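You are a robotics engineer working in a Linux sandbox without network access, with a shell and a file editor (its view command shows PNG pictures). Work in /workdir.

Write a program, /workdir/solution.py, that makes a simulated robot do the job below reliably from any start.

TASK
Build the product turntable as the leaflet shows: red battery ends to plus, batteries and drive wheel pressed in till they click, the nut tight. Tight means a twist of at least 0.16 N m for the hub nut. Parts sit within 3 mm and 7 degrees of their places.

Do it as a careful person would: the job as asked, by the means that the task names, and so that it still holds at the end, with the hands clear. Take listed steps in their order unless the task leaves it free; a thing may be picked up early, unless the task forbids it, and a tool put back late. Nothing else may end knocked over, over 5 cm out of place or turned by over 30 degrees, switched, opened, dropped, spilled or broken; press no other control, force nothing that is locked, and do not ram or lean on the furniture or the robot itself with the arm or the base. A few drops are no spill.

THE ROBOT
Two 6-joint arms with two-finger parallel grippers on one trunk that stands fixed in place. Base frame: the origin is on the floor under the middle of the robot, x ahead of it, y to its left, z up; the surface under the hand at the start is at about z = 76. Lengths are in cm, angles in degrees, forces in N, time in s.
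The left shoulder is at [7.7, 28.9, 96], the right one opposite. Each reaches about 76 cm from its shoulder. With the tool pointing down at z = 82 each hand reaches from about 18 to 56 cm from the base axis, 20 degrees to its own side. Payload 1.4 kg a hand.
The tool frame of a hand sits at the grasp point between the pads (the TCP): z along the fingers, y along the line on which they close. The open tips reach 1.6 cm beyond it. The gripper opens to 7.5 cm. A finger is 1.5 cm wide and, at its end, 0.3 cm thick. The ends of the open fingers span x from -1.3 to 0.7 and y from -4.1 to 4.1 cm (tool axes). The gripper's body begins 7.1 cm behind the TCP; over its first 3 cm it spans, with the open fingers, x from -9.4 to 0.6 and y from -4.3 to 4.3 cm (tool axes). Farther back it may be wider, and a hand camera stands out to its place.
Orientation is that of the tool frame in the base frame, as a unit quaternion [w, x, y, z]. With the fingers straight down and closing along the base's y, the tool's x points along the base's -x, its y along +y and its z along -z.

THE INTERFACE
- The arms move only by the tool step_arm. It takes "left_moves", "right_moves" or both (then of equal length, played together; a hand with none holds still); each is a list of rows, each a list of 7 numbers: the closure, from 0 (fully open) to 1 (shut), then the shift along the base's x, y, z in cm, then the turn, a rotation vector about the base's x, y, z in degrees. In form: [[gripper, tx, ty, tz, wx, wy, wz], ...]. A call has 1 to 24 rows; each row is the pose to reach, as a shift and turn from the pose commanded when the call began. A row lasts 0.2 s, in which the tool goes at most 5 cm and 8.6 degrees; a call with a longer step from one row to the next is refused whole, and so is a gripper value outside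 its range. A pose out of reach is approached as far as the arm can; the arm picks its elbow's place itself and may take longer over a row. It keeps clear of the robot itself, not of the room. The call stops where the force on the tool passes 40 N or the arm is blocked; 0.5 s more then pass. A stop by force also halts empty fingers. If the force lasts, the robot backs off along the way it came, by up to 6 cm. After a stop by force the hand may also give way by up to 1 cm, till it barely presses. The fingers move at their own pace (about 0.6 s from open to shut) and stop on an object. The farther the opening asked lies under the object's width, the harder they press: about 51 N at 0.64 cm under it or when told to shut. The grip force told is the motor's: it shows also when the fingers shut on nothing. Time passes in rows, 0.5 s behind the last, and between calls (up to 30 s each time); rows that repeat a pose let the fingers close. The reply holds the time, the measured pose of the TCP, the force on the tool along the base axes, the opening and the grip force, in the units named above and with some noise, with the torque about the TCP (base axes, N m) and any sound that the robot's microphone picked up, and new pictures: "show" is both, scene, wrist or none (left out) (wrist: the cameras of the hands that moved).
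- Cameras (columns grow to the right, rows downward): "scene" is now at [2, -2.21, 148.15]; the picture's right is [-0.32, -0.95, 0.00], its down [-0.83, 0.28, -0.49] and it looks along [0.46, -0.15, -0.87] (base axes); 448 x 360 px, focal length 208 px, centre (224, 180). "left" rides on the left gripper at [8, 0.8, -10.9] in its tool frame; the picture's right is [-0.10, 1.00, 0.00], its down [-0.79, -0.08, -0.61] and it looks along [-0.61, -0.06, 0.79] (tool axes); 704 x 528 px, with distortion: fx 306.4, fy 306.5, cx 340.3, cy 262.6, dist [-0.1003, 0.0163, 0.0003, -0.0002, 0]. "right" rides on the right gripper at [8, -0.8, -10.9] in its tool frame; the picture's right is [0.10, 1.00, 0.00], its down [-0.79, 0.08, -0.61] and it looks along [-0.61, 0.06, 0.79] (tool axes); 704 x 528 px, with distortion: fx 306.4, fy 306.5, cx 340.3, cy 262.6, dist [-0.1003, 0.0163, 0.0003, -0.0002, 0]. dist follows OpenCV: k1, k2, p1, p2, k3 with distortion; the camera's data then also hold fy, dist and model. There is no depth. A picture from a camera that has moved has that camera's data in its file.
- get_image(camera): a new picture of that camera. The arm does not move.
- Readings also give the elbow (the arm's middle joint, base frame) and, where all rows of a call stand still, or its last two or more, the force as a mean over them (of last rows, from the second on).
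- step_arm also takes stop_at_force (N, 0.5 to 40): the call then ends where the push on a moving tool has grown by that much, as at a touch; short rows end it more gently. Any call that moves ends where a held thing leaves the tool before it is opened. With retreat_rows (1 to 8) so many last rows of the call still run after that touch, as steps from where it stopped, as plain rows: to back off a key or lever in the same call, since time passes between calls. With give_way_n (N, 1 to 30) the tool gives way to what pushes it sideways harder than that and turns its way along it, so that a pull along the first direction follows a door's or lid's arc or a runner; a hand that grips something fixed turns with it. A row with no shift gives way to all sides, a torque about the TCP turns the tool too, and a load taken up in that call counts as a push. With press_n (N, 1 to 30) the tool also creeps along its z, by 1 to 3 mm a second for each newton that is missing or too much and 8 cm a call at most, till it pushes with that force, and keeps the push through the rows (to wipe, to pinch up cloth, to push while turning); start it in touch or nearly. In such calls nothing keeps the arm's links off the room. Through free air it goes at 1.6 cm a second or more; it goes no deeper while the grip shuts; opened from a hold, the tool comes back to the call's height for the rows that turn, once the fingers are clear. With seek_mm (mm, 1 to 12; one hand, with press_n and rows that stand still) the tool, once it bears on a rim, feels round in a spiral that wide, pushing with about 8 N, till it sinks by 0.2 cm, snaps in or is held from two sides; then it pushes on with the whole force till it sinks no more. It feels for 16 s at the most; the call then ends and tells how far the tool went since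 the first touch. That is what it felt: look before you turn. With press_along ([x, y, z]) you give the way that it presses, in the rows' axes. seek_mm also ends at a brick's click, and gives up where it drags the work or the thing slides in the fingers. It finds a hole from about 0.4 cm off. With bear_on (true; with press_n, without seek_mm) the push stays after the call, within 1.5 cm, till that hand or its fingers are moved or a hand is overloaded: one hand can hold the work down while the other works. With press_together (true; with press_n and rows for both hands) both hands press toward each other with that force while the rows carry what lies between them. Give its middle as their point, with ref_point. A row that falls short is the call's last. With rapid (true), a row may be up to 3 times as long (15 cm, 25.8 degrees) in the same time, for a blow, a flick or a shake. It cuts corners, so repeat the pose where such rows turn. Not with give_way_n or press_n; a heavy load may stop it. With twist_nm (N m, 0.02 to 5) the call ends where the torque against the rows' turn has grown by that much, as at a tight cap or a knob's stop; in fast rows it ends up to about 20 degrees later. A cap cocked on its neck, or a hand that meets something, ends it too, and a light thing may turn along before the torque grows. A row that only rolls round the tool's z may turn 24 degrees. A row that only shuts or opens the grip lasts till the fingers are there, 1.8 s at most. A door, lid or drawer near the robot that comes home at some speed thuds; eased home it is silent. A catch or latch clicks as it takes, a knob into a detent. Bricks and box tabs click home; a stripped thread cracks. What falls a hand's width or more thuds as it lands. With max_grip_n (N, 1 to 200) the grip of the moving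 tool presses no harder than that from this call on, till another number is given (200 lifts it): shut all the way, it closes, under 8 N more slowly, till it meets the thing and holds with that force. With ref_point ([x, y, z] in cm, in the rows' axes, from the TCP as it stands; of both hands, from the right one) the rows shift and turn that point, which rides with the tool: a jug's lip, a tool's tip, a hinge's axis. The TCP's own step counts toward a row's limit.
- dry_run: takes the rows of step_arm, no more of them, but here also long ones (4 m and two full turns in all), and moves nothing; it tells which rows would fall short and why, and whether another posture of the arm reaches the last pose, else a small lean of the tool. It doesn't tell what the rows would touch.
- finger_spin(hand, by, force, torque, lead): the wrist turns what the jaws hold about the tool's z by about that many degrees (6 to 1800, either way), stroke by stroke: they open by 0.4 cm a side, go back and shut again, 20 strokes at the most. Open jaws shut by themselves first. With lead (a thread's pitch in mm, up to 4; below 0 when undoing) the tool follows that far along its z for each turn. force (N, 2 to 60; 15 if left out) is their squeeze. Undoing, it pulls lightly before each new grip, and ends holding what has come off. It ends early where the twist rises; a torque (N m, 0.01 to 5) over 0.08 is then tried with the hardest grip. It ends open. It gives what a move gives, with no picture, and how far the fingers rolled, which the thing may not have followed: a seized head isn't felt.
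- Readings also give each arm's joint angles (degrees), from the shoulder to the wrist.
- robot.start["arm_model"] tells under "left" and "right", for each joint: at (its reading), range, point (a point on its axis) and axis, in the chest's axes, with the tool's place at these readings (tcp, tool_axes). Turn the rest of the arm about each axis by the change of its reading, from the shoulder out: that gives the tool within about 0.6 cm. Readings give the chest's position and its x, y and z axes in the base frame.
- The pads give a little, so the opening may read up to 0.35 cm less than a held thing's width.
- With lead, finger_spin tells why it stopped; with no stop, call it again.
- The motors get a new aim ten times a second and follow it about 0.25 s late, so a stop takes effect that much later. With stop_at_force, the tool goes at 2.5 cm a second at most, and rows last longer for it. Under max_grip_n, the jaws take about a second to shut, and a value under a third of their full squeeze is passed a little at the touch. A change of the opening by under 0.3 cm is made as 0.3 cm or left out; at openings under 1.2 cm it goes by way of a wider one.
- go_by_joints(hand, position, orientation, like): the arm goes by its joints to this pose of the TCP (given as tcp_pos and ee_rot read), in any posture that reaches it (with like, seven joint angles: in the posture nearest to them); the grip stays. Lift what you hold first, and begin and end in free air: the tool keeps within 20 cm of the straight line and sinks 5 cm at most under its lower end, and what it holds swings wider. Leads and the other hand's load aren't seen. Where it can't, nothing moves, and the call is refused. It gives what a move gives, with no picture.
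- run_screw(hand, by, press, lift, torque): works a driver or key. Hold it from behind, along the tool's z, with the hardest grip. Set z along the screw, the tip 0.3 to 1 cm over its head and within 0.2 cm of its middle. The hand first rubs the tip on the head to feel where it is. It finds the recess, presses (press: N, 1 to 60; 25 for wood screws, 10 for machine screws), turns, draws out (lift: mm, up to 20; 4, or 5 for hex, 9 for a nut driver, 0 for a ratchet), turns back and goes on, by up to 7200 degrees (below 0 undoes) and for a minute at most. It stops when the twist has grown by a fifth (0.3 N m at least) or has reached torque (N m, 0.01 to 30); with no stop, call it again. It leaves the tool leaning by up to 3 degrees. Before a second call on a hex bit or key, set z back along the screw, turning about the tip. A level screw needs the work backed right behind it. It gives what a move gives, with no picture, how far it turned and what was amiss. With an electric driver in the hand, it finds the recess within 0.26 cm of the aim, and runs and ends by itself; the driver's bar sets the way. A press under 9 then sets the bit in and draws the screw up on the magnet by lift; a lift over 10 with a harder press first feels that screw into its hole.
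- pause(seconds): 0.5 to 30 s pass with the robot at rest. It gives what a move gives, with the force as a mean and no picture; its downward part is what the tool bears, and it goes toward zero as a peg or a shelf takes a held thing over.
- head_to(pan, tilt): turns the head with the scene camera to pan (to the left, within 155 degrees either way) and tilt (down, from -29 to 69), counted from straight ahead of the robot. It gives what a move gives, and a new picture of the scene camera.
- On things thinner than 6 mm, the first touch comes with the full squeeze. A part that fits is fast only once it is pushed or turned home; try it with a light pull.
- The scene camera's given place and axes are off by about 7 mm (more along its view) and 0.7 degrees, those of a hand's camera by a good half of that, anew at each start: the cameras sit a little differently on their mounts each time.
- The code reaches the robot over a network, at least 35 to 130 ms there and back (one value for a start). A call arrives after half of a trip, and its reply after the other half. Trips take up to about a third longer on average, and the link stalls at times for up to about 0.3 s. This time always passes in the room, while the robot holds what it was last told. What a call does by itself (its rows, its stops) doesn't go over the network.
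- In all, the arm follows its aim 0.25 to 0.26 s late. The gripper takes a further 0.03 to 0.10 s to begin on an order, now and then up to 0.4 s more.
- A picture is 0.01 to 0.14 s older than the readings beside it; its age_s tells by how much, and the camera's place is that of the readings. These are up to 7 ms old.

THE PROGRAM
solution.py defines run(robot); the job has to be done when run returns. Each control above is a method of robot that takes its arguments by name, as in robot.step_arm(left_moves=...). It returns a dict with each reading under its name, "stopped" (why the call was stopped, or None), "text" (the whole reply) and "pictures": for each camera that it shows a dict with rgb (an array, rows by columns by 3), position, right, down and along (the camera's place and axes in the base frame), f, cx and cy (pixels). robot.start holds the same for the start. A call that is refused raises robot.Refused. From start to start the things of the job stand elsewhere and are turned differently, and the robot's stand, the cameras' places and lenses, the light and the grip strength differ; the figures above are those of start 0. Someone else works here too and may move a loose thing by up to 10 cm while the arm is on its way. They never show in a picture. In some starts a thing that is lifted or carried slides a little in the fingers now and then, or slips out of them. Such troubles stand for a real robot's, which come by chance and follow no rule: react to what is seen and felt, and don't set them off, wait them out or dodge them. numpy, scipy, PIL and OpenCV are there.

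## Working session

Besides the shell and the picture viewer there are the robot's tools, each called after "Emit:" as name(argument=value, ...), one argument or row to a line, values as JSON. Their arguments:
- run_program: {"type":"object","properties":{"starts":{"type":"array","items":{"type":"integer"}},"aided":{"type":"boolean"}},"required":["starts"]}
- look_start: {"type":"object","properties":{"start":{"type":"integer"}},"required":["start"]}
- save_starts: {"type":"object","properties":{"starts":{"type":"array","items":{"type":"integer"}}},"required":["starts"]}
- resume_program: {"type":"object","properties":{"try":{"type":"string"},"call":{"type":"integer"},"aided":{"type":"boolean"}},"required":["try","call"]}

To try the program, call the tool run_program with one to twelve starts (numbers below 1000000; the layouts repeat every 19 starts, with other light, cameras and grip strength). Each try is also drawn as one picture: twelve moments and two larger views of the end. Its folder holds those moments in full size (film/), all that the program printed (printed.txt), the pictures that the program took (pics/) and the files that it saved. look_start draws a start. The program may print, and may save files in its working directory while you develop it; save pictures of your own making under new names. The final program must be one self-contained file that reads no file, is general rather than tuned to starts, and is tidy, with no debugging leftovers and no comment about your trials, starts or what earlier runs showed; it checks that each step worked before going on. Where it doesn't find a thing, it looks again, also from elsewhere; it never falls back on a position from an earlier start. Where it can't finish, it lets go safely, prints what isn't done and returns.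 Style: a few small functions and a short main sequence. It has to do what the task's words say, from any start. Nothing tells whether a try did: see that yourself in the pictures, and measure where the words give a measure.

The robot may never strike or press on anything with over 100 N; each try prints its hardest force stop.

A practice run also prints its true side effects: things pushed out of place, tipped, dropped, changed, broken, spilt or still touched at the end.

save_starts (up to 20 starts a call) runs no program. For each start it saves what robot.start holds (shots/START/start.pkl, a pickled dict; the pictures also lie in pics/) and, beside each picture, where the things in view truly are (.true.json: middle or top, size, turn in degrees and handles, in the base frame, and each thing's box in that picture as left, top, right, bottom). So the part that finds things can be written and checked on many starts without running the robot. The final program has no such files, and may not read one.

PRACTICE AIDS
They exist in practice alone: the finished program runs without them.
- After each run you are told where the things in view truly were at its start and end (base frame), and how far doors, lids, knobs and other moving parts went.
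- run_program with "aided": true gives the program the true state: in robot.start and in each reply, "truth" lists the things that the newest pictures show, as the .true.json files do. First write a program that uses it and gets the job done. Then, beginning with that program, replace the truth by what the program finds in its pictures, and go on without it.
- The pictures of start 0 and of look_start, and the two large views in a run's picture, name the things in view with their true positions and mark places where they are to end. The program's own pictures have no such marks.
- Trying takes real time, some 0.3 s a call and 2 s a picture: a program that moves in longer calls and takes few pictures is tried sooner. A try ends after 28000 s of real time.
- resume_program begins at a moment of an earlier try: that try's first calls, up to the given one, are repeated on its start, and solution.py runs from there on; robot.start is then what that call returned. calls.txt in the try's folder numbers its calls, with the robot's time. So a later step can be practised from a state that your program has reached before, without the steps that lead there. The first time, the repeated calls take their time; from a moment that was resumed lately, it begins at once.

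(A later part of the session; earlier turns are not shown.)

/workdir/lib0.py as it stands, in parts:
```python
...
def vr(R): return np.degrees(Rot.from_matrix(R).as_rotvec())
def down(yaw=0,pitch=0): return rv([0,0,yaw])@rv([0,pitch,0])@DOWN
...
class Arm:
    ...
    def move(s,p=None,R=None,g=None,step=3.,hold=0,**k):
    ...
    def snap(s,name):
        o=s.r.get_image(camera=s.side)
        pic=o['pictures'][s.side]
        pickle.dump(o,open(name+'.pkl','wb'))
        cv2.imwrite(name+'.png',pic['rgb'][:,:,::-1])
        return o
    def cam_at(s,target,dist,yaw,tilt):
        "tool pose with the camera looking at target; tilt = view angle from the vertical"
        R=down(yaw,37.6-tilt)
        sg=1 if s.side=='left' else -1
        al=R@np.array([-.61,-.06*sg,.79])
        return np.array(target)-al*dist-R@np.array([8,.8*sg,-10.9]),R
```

View /workdir/runs/003_start6/film.png

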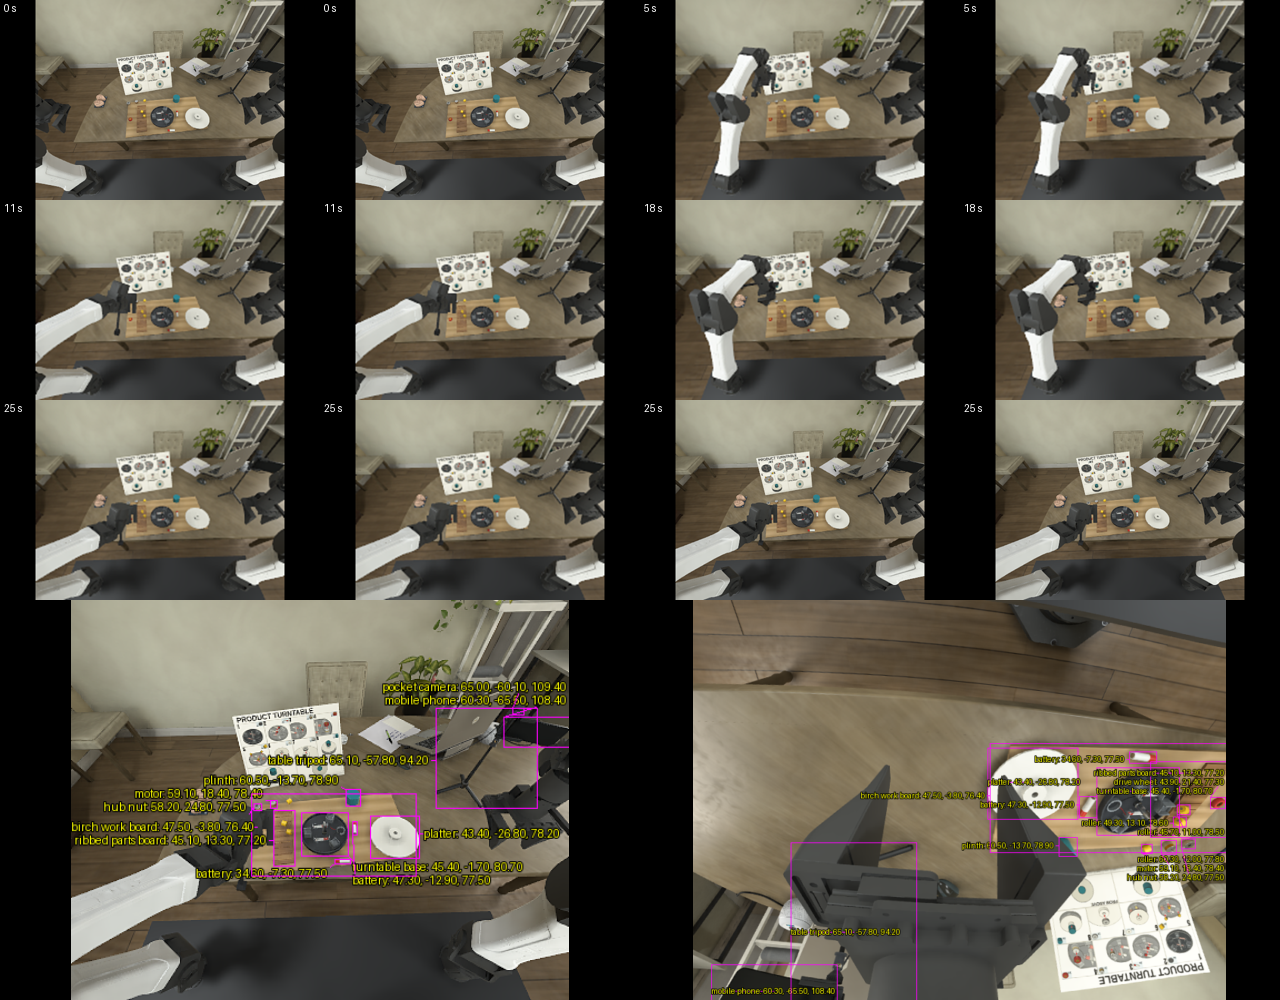

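```bash
cd /workdir && cat >> lib0.py <<'E'
class Kin:
    IDX=[0,1,3,4,5,6]
    def __init__(s,start,side):
        m=start['arm_model'][side]; I=s.IDX
        s.q0=np.array(m['at'])[I]; s.lim=np.array(m['range'])[I]
        s.pt=np.array(m['point'])[I]+np.array(start['chest position']); s.ax=np.array(m['axis'])[I]
        s.ax/=np.linalg.norm(s.ax,axis=1)[:,None]
        s.tcp=np.array(m['tcp'])+np.array(start['chest position'])
        s.R0=Rot.from_matrix(np.array(m['tool_axes']).T).as_matrix()
    def fk(s,q,full=False):
        R=np.eye(3); t=np.zeros(3); P=[];A=[]
        for i in range(6):
            P.append(R@s.pt[i]+t); A.append(R@s.ax[i])
            Ri=cv2.Rodrigues(s.ax[i]*np.radians(q[i]-s.q0[i]))[0]
            t=R@(s.pt[i]-Ri@s.pt[i])+t; R=R@Ri
        p=R@s.tcp+t
        return (p,R@s.R0,np.array(P),np.array(A)) if full else (p,R@s.R0)
    def ik(s,p,R,q=None):
        q=np.array(s.q0 if q is None else q,float)
        for _ in range(40):
            pc,Rc,P,A=s.fk(q,True)
            e=np.r_[p-pc,20*cv2.Rodrigues(R@Rc.T)[0].ravel()]
            if np.linalg.norm(e)<.01: return q,min((q-s.lim[:,0]).min(),(s.lim[:,1]-q).min())
            J=np.vstack([np.cross(A,pc-P).T,20*A.T])
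            d=np.degrees(np.linalg.solve(J.T@J+.05*np.eye(6),J.T@e))
            q+=d*min(1,25/np.abs(d).max())
        return q,-99.
E
cat > t1.py <<'E'
from lib0 import *
d=pickle.load(open('shots/6/start.pkl','rb'))
K=Kin(d,'left')
print(K.fk([14.6,31.1,63.7,80.5,74.1,-75]))
print(K.fk([33.8, -20.9,146.4, -1.3, 119.2, 18.1]))
for z,pitch in((78,0),(84,0),(90,0),(96,0),(78,15),(78,-15),(90,20),(90,-15)):
    print('z',z,'pitch',pitch)
    print('    '+' '.join(f'{y:4d}' for y in range(35,-50,-5)))
    for x in range(15,76,5):
        row=[]
        for y in range(35,-50,-5):
            yaw=np.degrees(np.arctan2(y-30,x-6))
            q,m=K.ik(np.array([x,y,z]),down(yaw,pitch),[-yaw,20,80,70,90,0])
            row.append(f'{m:4.0f}')
        print(f'{x:3d} '+' '.join(row))
E
python3 t1.py
```

```text
(array([45.96451456, 19.11780226, 97.96754199]), array([[ 0.00546865,  0.99995858,  0.00727478],
       [ 0.95853793, -0.00316911, -0.28494734],
       [-0.28491248,  0.00853143, -0.95851557]]))
(array([36.72643737, 17.75928234, 95.17366521]), array([[-0.4906252 , -0.00232489,  0.87136761],
       [ 0.00207572,  0.99999049,  0.00383681],
       [-0.87136824,  0.00369115, -0.49061571]]))
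z 78 pitch 0
      35   30   25   20   15   10    5    0   -5  -10  -15  -20  -25  -30  -35  -40  -45
 15   13   10   13   20   29   39   51   52   45   37   25  -99  -99  -99  -99  -99  -99
 20   23   21   23   28   36   46   55   49   42   34   20  -99  -99  -99  -99  -99  -99
 25   34   32   34   38   45   54   51   46   39   29    7  -99  -99  -99  -99  -99  -99
 30   46   44   46   50   55   52   47   41   34   22  -99  -99  -99  -99  -99  -99  -99
 35   54   54   54   52   50   46   41   35   26  -99  -99  -99  -99  -99  -99  -99  -99
 40   48   48   48   46   43   39   34   26    8  -99  -99  -99  -99  -99  -99  -99  -99
 45   40   40   40   38   35   30   23  -99  -99  -99  -99  -99  -99  -99  -99  -99  -99
 50   29   30   29   27   23   13  -99  -99  -99  -99  -99  -99  -99  -99  -99  -99  -99
 55  -99  -99  -99  -99  -99  -99  -99  -99  -99  -99  -99  -99  -99  -99  -99  -99  -99
 60  -99  -99  -99  -99  -99  -99  -99  -99  -99  -99  -99  -99  -99  -99  -99  -99  -99
 65  -99  -99  -99  -99  -99  -99  -99  -99  -99  -99  -99  -99  -99  -99  -99  -99  -99
 70  -99  -99  -99  -99  -99  -99  -99  -99  -99  -99  -99  -99  -99  -99  -99  -99  -99
 75  -99  -99  -99  -99  -99  -99  -99  -99  -99  -99  -99  -99  -99  -99  -99  -99  -99
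z 84 pitch 0
      35   30   25   20   15   10    5    0   -5  -10  -15  -20  -25  -30  -35  -40  -45
 15   21   19   21   27   35   45   44   40   34   26   14  -99  -99  -99  -99  -99  -99
 20   29   28   29   34   41   45   42   38   32   23    7  -99  -99  -99  -99  -99  -99
 25   39   38   39   44   45   43   40   35   28   19  -99  -99  -99  -99  -99  -99  -99
 30   45   45   45   44   42   40   36   31   23   10  -99  -99  -99  -99  -99  -99  -99
 35   41   42   41   40   38   35   31   25   15  -99  -99  -99  -99  -99  -99  -99  -99
 40   36   37   36   35   33   29   24   16  -99  -99  -99  -99  -99  -99  -99  -99  -99
 45   29   30   29   28   25   20   12  -99  -99  -99  -99  -99  -99  -99  -99  -99  -99
 50   19   20   19   16   11  -99  -99  -99  -99  -99  -99  -99  -99  -99  -99  -99  -99
 55  -99  -99  -99  -99  -99  -99  -99  -99  -99  -99  -99  -99  -99  -99  -99  -99  -99
 60  -99  -99  -99  -99  -99  -99  -99  -99  -99  -99  -99  -99  -99  -99  -99  -99  -99
 65  -99  -99  -99  -99  -99  -99  -99  -99  -99  -99  -99  -99  -99  -99  -99  -99  -99
 70  -99  -99  -99  -99  -99  -99  -99  -99  -99  -99  -99  -99  -99  -99  -99  -99  -99
 75  -99  -99  -99  -99  -99  -99  -99  -99  -99  -99  -99  -99  -99  -99  -99  -99  -99
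z 90 pitch 0
      35   30   25   20   15   10    5    0   -5  -10  -15  -20  -25  -30  -35  -40  -45
 15   24   23   24   28   30   31   30   27   22   14   -6  -99  -99  -99  -99  -99  -99
 20   29   28   29   30   31   31   29   25   20   11  -99  -99  -99  -99  -99  -99  -99
 25   31   31   31   31   31   30   27   23   17    5  -99  -99  -99  -99  -99  -99  -99
 30   31   31   31   30   29   27   24   19   11  -99  -99  -99  -99  -99  -99  -99  -99
 35   28   29   28   28   26   23   19   13   -1  -99  -99  -99  -99  -99  -99  -99  -99
 40   24   25   24   23   21   17   12   -0  -99  -99  -99  -99  -99  -99  -99  -99  -99
 45   17   18   17   16   13    7  -99  -99  -99  -99  -99  -99  -99  -99  -99  -99  -99
 50    5    6    5    1  -99  -99  -99  -99  -99  -99  -99  -99  -99  -99  -99  -99  -99
 55  -99  -99  -99  -99  -99  -99  -99  -99  -99  -99  -99  -99  -99  -99  -99  -99  -99
 60  -99  -99  -99  -99  -99  -99  -99  -99  -99  -99  -99  -99  -99  -99  -99  -99  -99
 65  -99  -99  -99  -99  -99  -99  -99  -99  -99  -99  -99  -99  -99  -99  -99  -99  -99
 70  -99  -99  -99  -99  -99  -99  -99  -99  -99  -99  -99  -99  -99  -99  -99  -99  -99
 75  -99  -99  -99  -99  -99  -99  -99  -99  -99  -99  -99  -99  -99  -99  -99  -99  -99
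z 96 pitch 0
      35   30   25   20   15   10    5    0   -5  -10  -15  -20  -25  -30  -35  -40  -45
 15   10    8   10   13   16   17   17   14    9   -1  -99  -99  -99  -99  -99  -99  -99
 20   14   14   14   16   17   17   16   12    7   -6  -99  -99  -99  -99  -99  -99  -99
 25   17   17   17   17   17   16   14   10    2  -99  -99  -99  -99  -99  -99  -99  -99
 30   17   17   17   17   16   14   11    5   -6  -99  -99  -99  -99  -99  -99  -99  -99
 35   15   15   15   14   13   10    6   -3  -99  -99  -99  -99  -99  -99  -99  -99  -99
 40   11   12   11   10    7    3   -5  -99  -99  -99  -99  -99  -99  -99  -99  -99  -99
 45    3    4    3    1   -3  -99  -99  -99  -99  -99  -99  -99  -99  -99  -99  -99  -99
 50  -99  -99  -99  -99  -99  -99  -99  -99  -99  -99  -99  -99  -99  -99  -99  -99  -99
 55  -99  -99  -99  -99  -99  -99  -99  -99  -99  -99  -99  -99  -99  -99  -99  -99  -99
 60  -99  -99  -99  -99  -99  -99  -99  -99  -99  -99  -99  -99  -99  -99  -99  -99  -99
 65  -99  -99  -99  -99  -99  -99  -99  -99  -99  -99  -99  -99  -99  -99  -99  -99  -99
 70  -99  -99  -99  -99  -99  -99  -99  -99  -99  -99  -99  -99  -99  -99  -99  -99  -99
 75  -99  -99  -99  -99  -99  -99  -99  -99  -99  -99  -99  -99  -99  -99  -99  -99  -99
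z 78 pitch 15
      35   30   25   20   15   10    5    0   -5  -10  -15  -20  -25  -30  -35  -40  -45
 15   25   22   25   32   42   44   38   31   22    8  -99  -99  -99  -99  -99  -99  -99
 20   36   34   36   42   46   41   35   28   18    1  -99  -99  -99  -99  -99  -99  -99
 25   47   46   47   45   42   37   31   23   13  -99  -99  -99  -99  -99  -99  -99  -99
 30   41   42   41   39   36   31   25   17    1  -99  -99  -99  -99  -99  -99  -99  -99
 35   34   35   34   32   29   24   17    5  -99  -99  -99  -99  -99  -99  -99  -99  -99
 40   26   26   26   24   20   14    2  -99  -99  -99  -99  -99  -99  -99  -99  -99  -99
 45   14   15   14   11    5  -99  -99  -99  -99  -99  -99  -99  -99  -99  -99  -99  -99
 50  -99  -99  -99  -99  -99  -99  -99  -99  -99  -99  -99  -99  -99  -99  -99  -99  -99
 55  -99  -99  -99  -99  -99  -99  -99  -99  -99  -99  -99  -99  -99  -99  -99  -99  -99
 60  -99  -99  -99  -99  -99  -99  -99  -99  -99  -99  -99  -99  -99  -99  -99  -99  -99
 65  -99  -99  -99  -99  -99  -99  -99  -99  -99  -99  -99  -99  -99  -99  -99  -99  -99
 70  -99  -99  -99  -99  -99  -99  -99  -99  -99  -99  -99  -99  -99  -99  -99  -99  -99
 75  -99  -99  -99  -99  -99  -99  -99  -99  -99  -99  -99  -99  -99  -99  -99  -99  -99
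z 78 pitch -15
      35   30   25   20   15   10    5    0   -5  -10  -15  -20  -25  -30  -35  -40  -45
 15    1   -1    1    7   15   24   35   47   60   62   54   43  -99  -99  -99  -99  -99
 20    9    8    9   14   21   30   40   52   65   60   52   40  -99  -99  -99  -99  -99
 25   19   18   19   23   30   38   47   58   63   57   48   35  -99  -99  -99  -99  -99
 30   30   29   30   34   39   47   56   65   59   52   43  -99  -99  -99  -99  -99  -99
 35   42   41   42   45   51   58   65   61   55   47   34  -99  -99  -99  -99  -99  -99
 40   55   54   55   58   63   64   60   55   48   38  -99  -99  -99  -99  -99  -99  -99
 45   64   64   64   63   60   57   53   47   39  -99  -99  -99  -99  -99  -99  -99  -99
 50   57   57   57   55   53   49   44   36  -99  -99  -99  -99  -99  -99  -99  -99  -99
 55   47   48   47   45   42   37   21  -99  -99  -99  -99  -99  -99  -99  -99  -99  -99
 60   31   32   31   24  -99  -99  -99  -99  -99  -99  -99  -99  -99  -99  -99  -99  -99
 65  -99  -99  -99  -99  -99  -99  -99  -99  -99  -99  -99  -99  -99  -99  -99  -99  -99
 70  -99  -99  -99  -99  -99  -99  -99  -99  -99  -99  -99  -99  -99  -99  -99  -99  -99
 75  -99  -99  -99  -99  -99  -99  -99  -99  -99  -99  -99  -99  -99  -99  -99  -99  -99
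z 90 pitch 20
      35   30   25   20   15   10    5    0   -5  -10  -15  -20  -25  -30  -35  -40  -45
 15   18   18   18   18   17   14   10    4   -7  -99  -99  -99  -99  -99  -99  -99  -99
 20   18   18   18   17   15   12    7    0  -13  -99  -99  -99  -99  -99  -99  -99  -99
 25   16   16   16   15   12    9    3   -5  -99  -99  -99  -99  -99  -99  -99  -99  -99
 30   12   13   12   11    8    4   -3  -17  -99  -99  -99  -99  -99  -99  -99  -99  -99
 35    6    7    6    5    1   -4  -16  -99  -99  -99  -99  -99  -99  -99  -99  -99  -99
 40   -2   -2   -2   -5  -10  -99  -99  -99  -99  -99  -99  -99  -99  -99  -99  -99  -99
 45  -99  -24  -99  -99  -99  -99  -99  -99  -99  -99  -99  -99  -99  -99  -99  -99  -99
 50  -99  -99  -99  -99  -99  -99  -99  -99  -99  -99  -99  -99  -99  -99  -99  -99  -99
 55  -99  -99  -99  -99  -99  -99  -99  -99  -99  -99  -99  -99  -99  -99  -99  -99  -99
 60  -99  -99  -99  -99  -99  -99  -99  -99  -99  -99  -99  -99  -99  -99  -99  -99  -99
 65  -99  -99  -99  -99  -99  -99  -99  -99  -99  -99  -99  -99  -99  -99  -99  -99  -99
 70  -99  -99  -99  -99  -99  -99  -99  -99  -99  -99  -99  -99  -99  -99  -99  -99  -99
 75  -99  -99  -99  -99  -99  -99  -99  -99  -99  -99  -99  -99  -99  -99  -99  -99  -99
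z 90 pitch -15
      35   30   25   20   15   10    5    0   -5  -10  -15  -20  -25  -30  -35  -40  -45
 15   25   24   25   28   34   41   45   45   43   38   31   19  -99  -99  -99  -99  -99
 20   30   29   30   33   38   45   45   44   41   37   29   12  -99  -99  -99  -99  -99
 25   37   36   37   40   45   45   45   43   39   34   25  -99  -99  -99  -99  -99  -99
 30   45   45   45   45   45   45   43   41   37   30   18  -99  -99  -99  -99  -99  -99
 35   45   45   45   45   44   43   41   37   32   24  -99  -99  -99  -99  -99  -99  -99
 40   44   44   44   43   42   40   37   32   25  -99  -99  -99  -99  -99  -99  -99  -99
 45   40   40   40   39   37   35   31   24  -99  -99  -99  -99  -99  -99  -99  -99  -99
 50   34   34   34   33   30   26   19  -99  -99  -99  -99  -99  -99  -99  -99  -99  -99
 55   24   25   24   22   17  -99  -99  -99  -99  -99  -99  -99  -99  -99  -99  -99  -99
 60  -99  -99  -99  -99  -99  -99  -99  -99  -99  -99  -99  -99  -99  -99  -99  -99  -99
 65  -99  -99  -99  -99  -99  -99  -99  -99  -99  -99  -99  -99  -99  -99  -99  -99  -99
 70  -99  -99  -99  -99  -99  -99  -99  -99  -99  -99  -99  -99  -99  -99  -99  -99  -99
 75  -99  -99  -99  -99  -99  -99  -99  -99  -99  -99  -99  -99  -99  -99  -99  -99  -99
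```

```bash
cd /workdir && cat > ex.py <<'E'
def run(robot):
    L,Rr=Arm(robot,'left'),Arm(robot,'right')
    K=Kin(robot.start,'left')
    def go(p,R,name):
        q,m=K.ik(np.array(p,float),R,[0,20,80,50,90,0])
        if m<3: print(name,'unreachable',m); return
        o=L.move(p,R,hold=2)
        print(name,np.round(p,1),L.p,np.round(vr(L.R@R.T),1),L.F)
        o2=L.snap(name); pickle.dump(o,open(name+'_r.pkl','wb'))
    Rr.move([25,-35,99])
    go([45,20,96],down(-10,-30),'a0')
    go([55,24,96],down(0,-45),'a1')
    go([58,20,98],down(0,-50),'a2')
    go([58,10,98],down(0,-50),'a3')
    go([56,10,90],down(0,-50),'a4')
    go([56,20,90],down(0,-50),'a5')
    L.move([35,15,93],down(0,0))
    B=np.array([34.5,2.7,78.5])
    for i,(yaw,tilt,d) in enumerate([(0,37,24),(0,20,24),(-40,10,22),(-40,25,22),(-40,37,22),(-40,55,22),(-85,37,22),(-85,10,22),(-130,37,22),(-130,10,22),(-40,37,22),(10,37,22),(50,37,22),(50,10,22),(70,20,22)]):
        p,R=L.cam_at(B,d,yaw,tilt); p[2]=max(p[2],86.5)
        go(p,R,f'b{i}')
E
cat lib0.py ex.py > solution.py
```

```text
(no output)
```

Emit:
run_program(
  starts=[16],
  aided=true,
)

```text
start 16: the program ran to its end; ended at 46 s after 40 calls; force stops 0; side effects: none; picture: runs/004_start16/film.png
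truly, at the start (base frame, cm): turntable base middle [34.5, 2.7, 80.7], turned -91.0 degrees; roller middle [48.4, 19.2, 77.8], turned -179.0 degrees; roller middle [29.5, 12.0, 77.7], turned -93.0 degrees; roller middle [36.1, 15.0, 78.5], turned 136.0 degrees; motor middle [50.9, 24.5, 78.4], turned -101.0 degrees; platter middle [39.5, -24.4, 78.2], turned 114.0 degrees; plinth middle [47.2, -2.4, 78.9], turned -179.0 degrees; battery middle [47.1, 4.4, 77.5], turned -163.0 degrees; battery middle [22.4, 28.2, 77.5], turned -170.0 degrees; drive wheel middle [35.4, 25.8, 77.3], turned -91.0 degrees; hub nut middle [42.7, 26.7, 77.5], turned -174.0 degrees; birch work board middle [36.5, 0.4, 76.4], turned -91.0 degrees; ribbed parts board middle [35.8, 17.7, 77.2], turned -91.0 degrees; demonstration ear block middle [51.5, 53.4, 78.1], turned -90.0 degrees; turntable leaflet middle [69.2, 16.1, 89.3], turned -79.0 degrees
truly, at the end (base frame, cm): turntable base middle [34.5, 2.7, 80.7], turned -91.0 degrees; roller middle [29.5, 12.0, 77.7], turned -93.0 degrees; roller middle [36.1, 15.0, 78.5], turned 136.0 degrees; motor middle [50.9, 24.5, 78.4], turned -101.0 degrees; platter middle [39.5, -24.4, 78.2], turned 114.0 degrees; plinth middle [47.2, -2.4, 78.9], turned -179.0 degrees; battery middle [47.1, 4.4, 77.5], turned -163.0 degrees; battery middle [22.4, 28.2, 77.5], turned -170.0 degrees; drive wheel middle [35.4, 25.8, 77.3], turned -91.0 degrees; hub nut middle [42.7, 26.7, 77.5], turned -174.0 degrees; birch work board middle [36.5, 0.4, 76.4], turned -91.0 degrees; ribbed parts board middle [35.8, 17.7, 77.2], turned -91.0 degrees; table tripod middle [55.1, -52.8, 94.2], turned -90.0 degrees; mobile phone middle [50.3, -60.5, 108.4],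 turned -112.0 degrees; pocket camera middle [55.0, -55.1, 109.4], turned -112.0 degrees; turntable leaflet middle [69.2, 16.1, 89.3], turned -79.0 degrees
a0 [45 20 96] [44.59 20.3  96.04] [-0.4  0.8 -0.3] [-2.5  1.4 -0.2]
a1 [55 24 96] [54.37 23.69 95.87] [-0.1  0.7 -1. ] [-3.9  0.7 -0.9]
a2 [58 20 98] [57.5  20.28 97.91] [-0.   0.6 -0.8] [-3.7  1.6 -0.9]
a3 [58 10 98] [57.97 10.08 98.23] [-0.4 -0.6 -0.7] [-1.4  2.2 -0.7]
a4 [56 10 90] [56.1   9.98 90.65] [-0.4 -0.5 -0.6] [0.8 0.4 2.2]
a5 [56 20 90] [55.66 19.9  89.28] [0.4 1.  0.3] [ 3.5 -2.  -0.4]
b0 [27.9  3.3 86.6] [28.    3.75 87.23] [ 0.5 -0.5 -0.3] [-0.2  0.8  1.7]
b1 [30.6  3.3 88.2] [30.43  3.34 88.24] [-0.1 -0.9  0. ] [-3.9  3.  -1.2]
b2 unreachable -26.284838941332126
b3 [31.9  5.6 86.5] [31.73  5.67 86.55] [-0.   0.6  0.9] [ 1.6 -1.5 -0.1]
b4 [30.7  6.5 86.5] [30.57  6.67 86.17] [0.4 1.2 0.3] [ 3.6 -2.3 -0.7]
b5 [29.4  7.7 86.5] [29.34  7.68 86.39] [ 0.2  1.  -0. ] [ 1.8 -1.4  0. ]
b6 [34.6  8.1 86.5] [34.26  7.97 86.73] [-0.8 -0.1  0.2] [-4.6  3.4 -0.8]
b7 unreachable -7.05534386254827
b8 [38.3  6.5 86.5] [38.05  6.42 86.69] [-0.8 -0.   0.4] [-3.   2.  -0.4]
b9 [36.1  3.7 86.8] [36.07  3.74 87.  ] [-0.9  0.  -0.1] [-2.1  4.2 -0.1]
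b10 [30.7  6.5 86.5] [30.59  6.65 86.07] [ 1.2  0.4 -0.9] [ 2.5 -2.9 -0.2]
b11 [29.1  2.3 86.5] [29.09  2.74 86.13] [ 1.2  0.3 -0.3] [ 2.6 -1.7 -0.2]
b12 [30.7 -1.1 86.5] [30.8  -0.7  86.59] [ 0.4 -0.3 -0.1] [-1.   0.9  0.3]
b13 [32.9  1.7 86.8] [32.84  1.63 86.86] [ 0.3 -0.5  0.1] [-0.9  0.4 -0.1]
b14 [32.9 -0.1 86.5] [3.281e+01 1.000e-02 8.620e+01] [-0.1  1.1 -0. ] [ 3.1 -1.2 -0.2]
```

```bash
cd /workdir && cat > mont.py <<'E'
import sys,cv2,numpy as np
# usage: mont.py out cols scale files...  (pictures are turned upright)
out,cols,sc=sys.argv[1],int(sys.argv[2]),float(sys.argv[3])
ims=[]
for f in sys.argv[4:]:
    im=cv2.imread(f)
    im=cv2.resize(im,None,fx=sc,fy=sc,interpolation=cv2.INTER_CUBIC if sc>1 else cv2.INTER_AREA)
    cv2.putText(im,f.split('/')[-1],(5,18),0,.6,(0,255,255),2); ims.append(im)
h=max(i.shape[0] for i in ims); w=max(i.shape[1] for i in ims)
ims=[cv2.copyMakeBorder(i,0,h-i.shape[0],0,w-i.shape[1],0) for i in ims]
while len(ims)%cols: ims.append(ims[0]*0)
cv2.imwrite(out,np.vstack([np.hstack(ims[i:i+cols]) for i in range(0,len(ims),cols)]))
E
R=runs/004_start16; python3 mont.py v/m.png 3 0.9 $R/a?.png; python3 mont.py v/m2.png 3 0.9 $R/b{0,1,3,4,5,6,8,9,12}.png
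```

```text
(no output)
```

View /workdir/v/m.png

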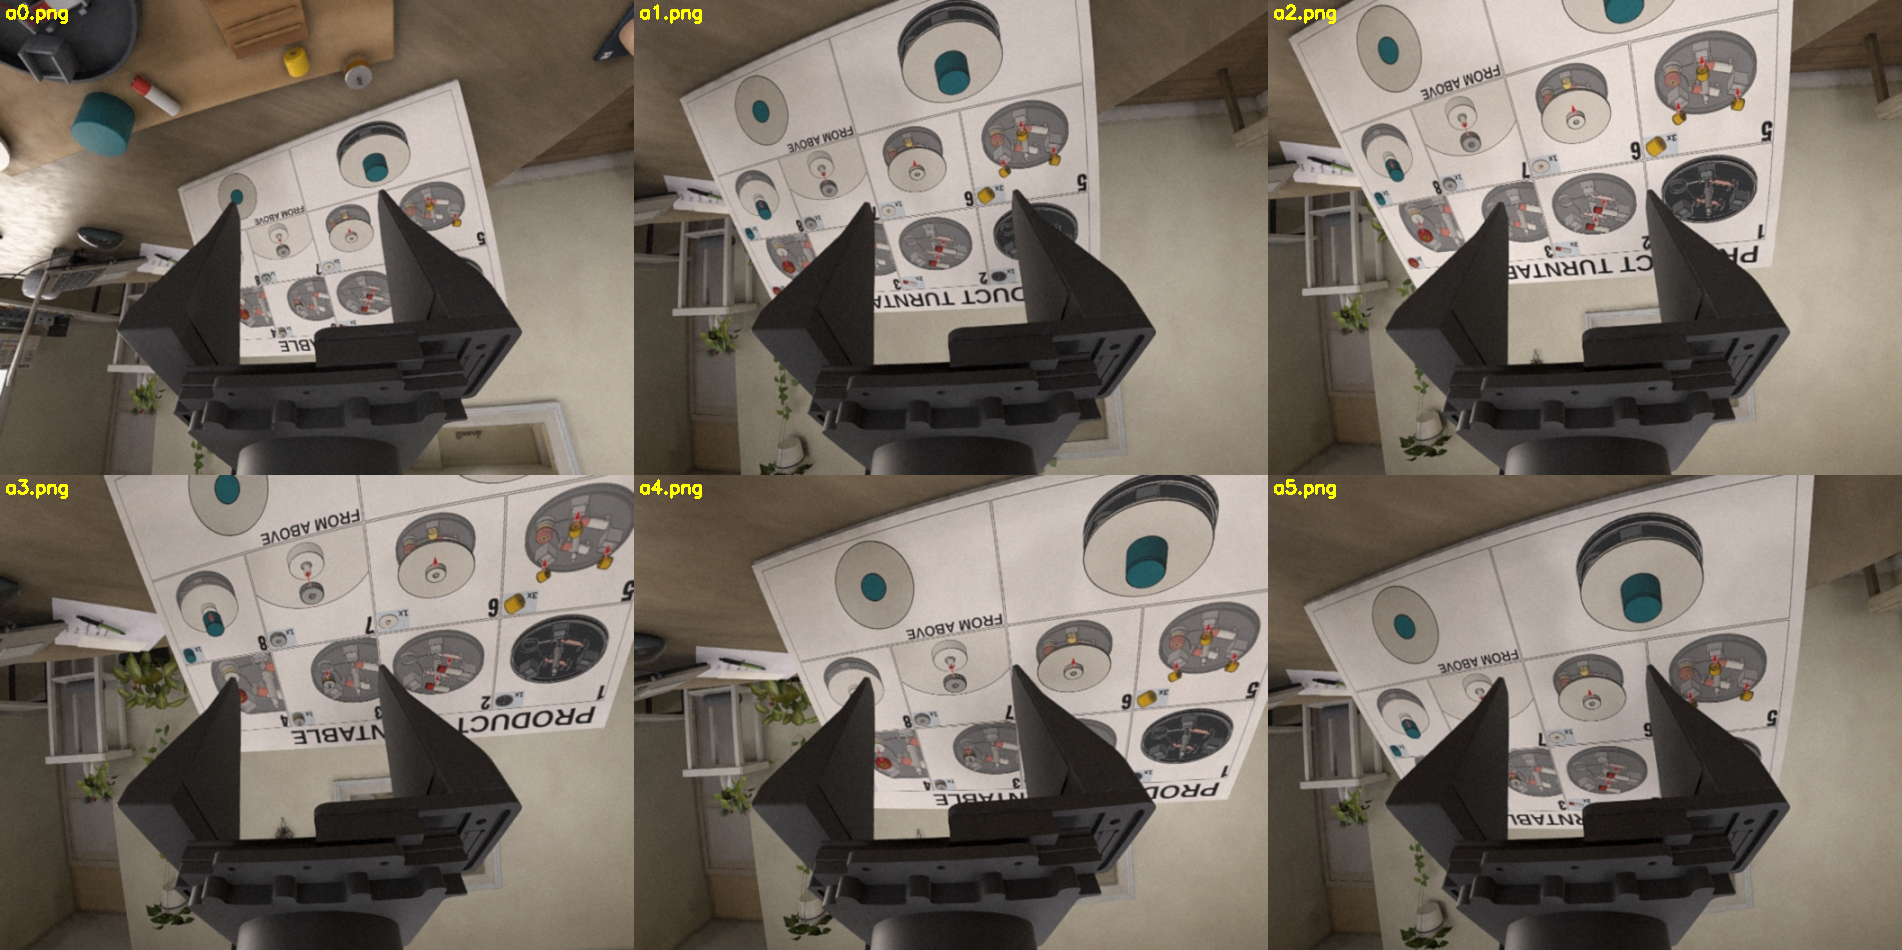

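View /workdir/v/m2.png

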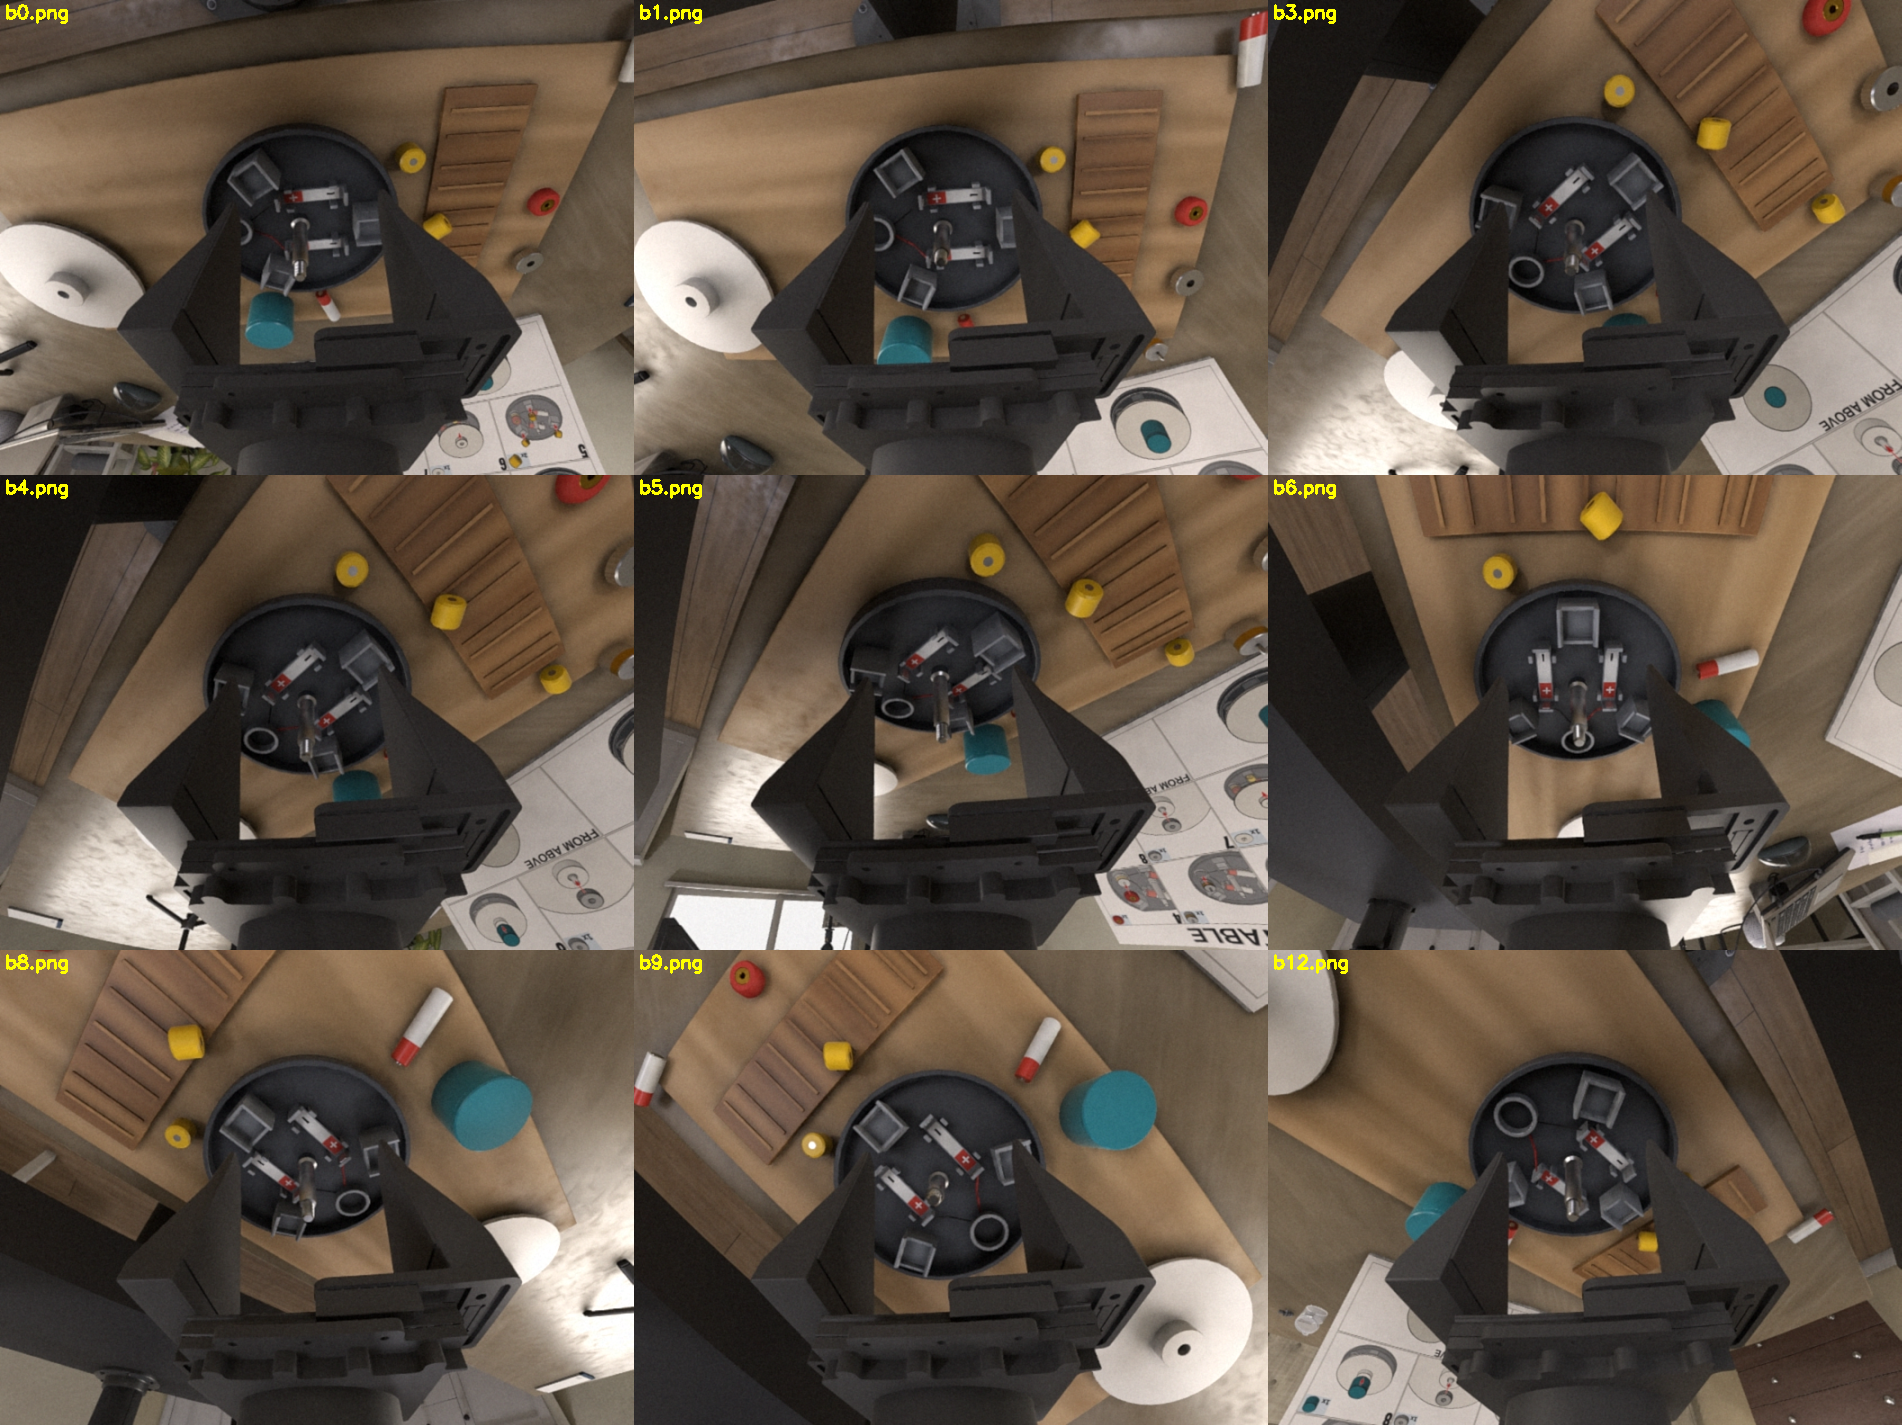

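```bash
cd /workdir && python3 -c "
import cv2,numpy as np
R='runs/004_start16/'
def c(n,x0,y0,x1,y1,f,flip=False,g=1):
    im=cv2.imread(R+n+'.png')[y0:y1,x0:x1]
    if flip: im=im[::-1,::-1]
    im=(255*(im/255.)**g).astype(np.uint8)
    return cv2.resize(im,None,fx=f,fy=f,interpolation=cv2.INTER_CUBIC)
cv2.imwrite('v/m.png',np.vstack([c('a3',180,0,704,270,3,True),c('a2',100,0,624,290,3,True)]))
cv2.imwrite('v/m2.png',np.vstack([np.hstack([c('b9',215,125,455,370,4,g=.6),c('b6',220,100,460,345,4,g=.6)]),np.hstack([c('b12',215,100,455,345,4,g=.6),c('b5',220,90,460,335,4,g=.6)])]))
"
```

```text
(no output)
```

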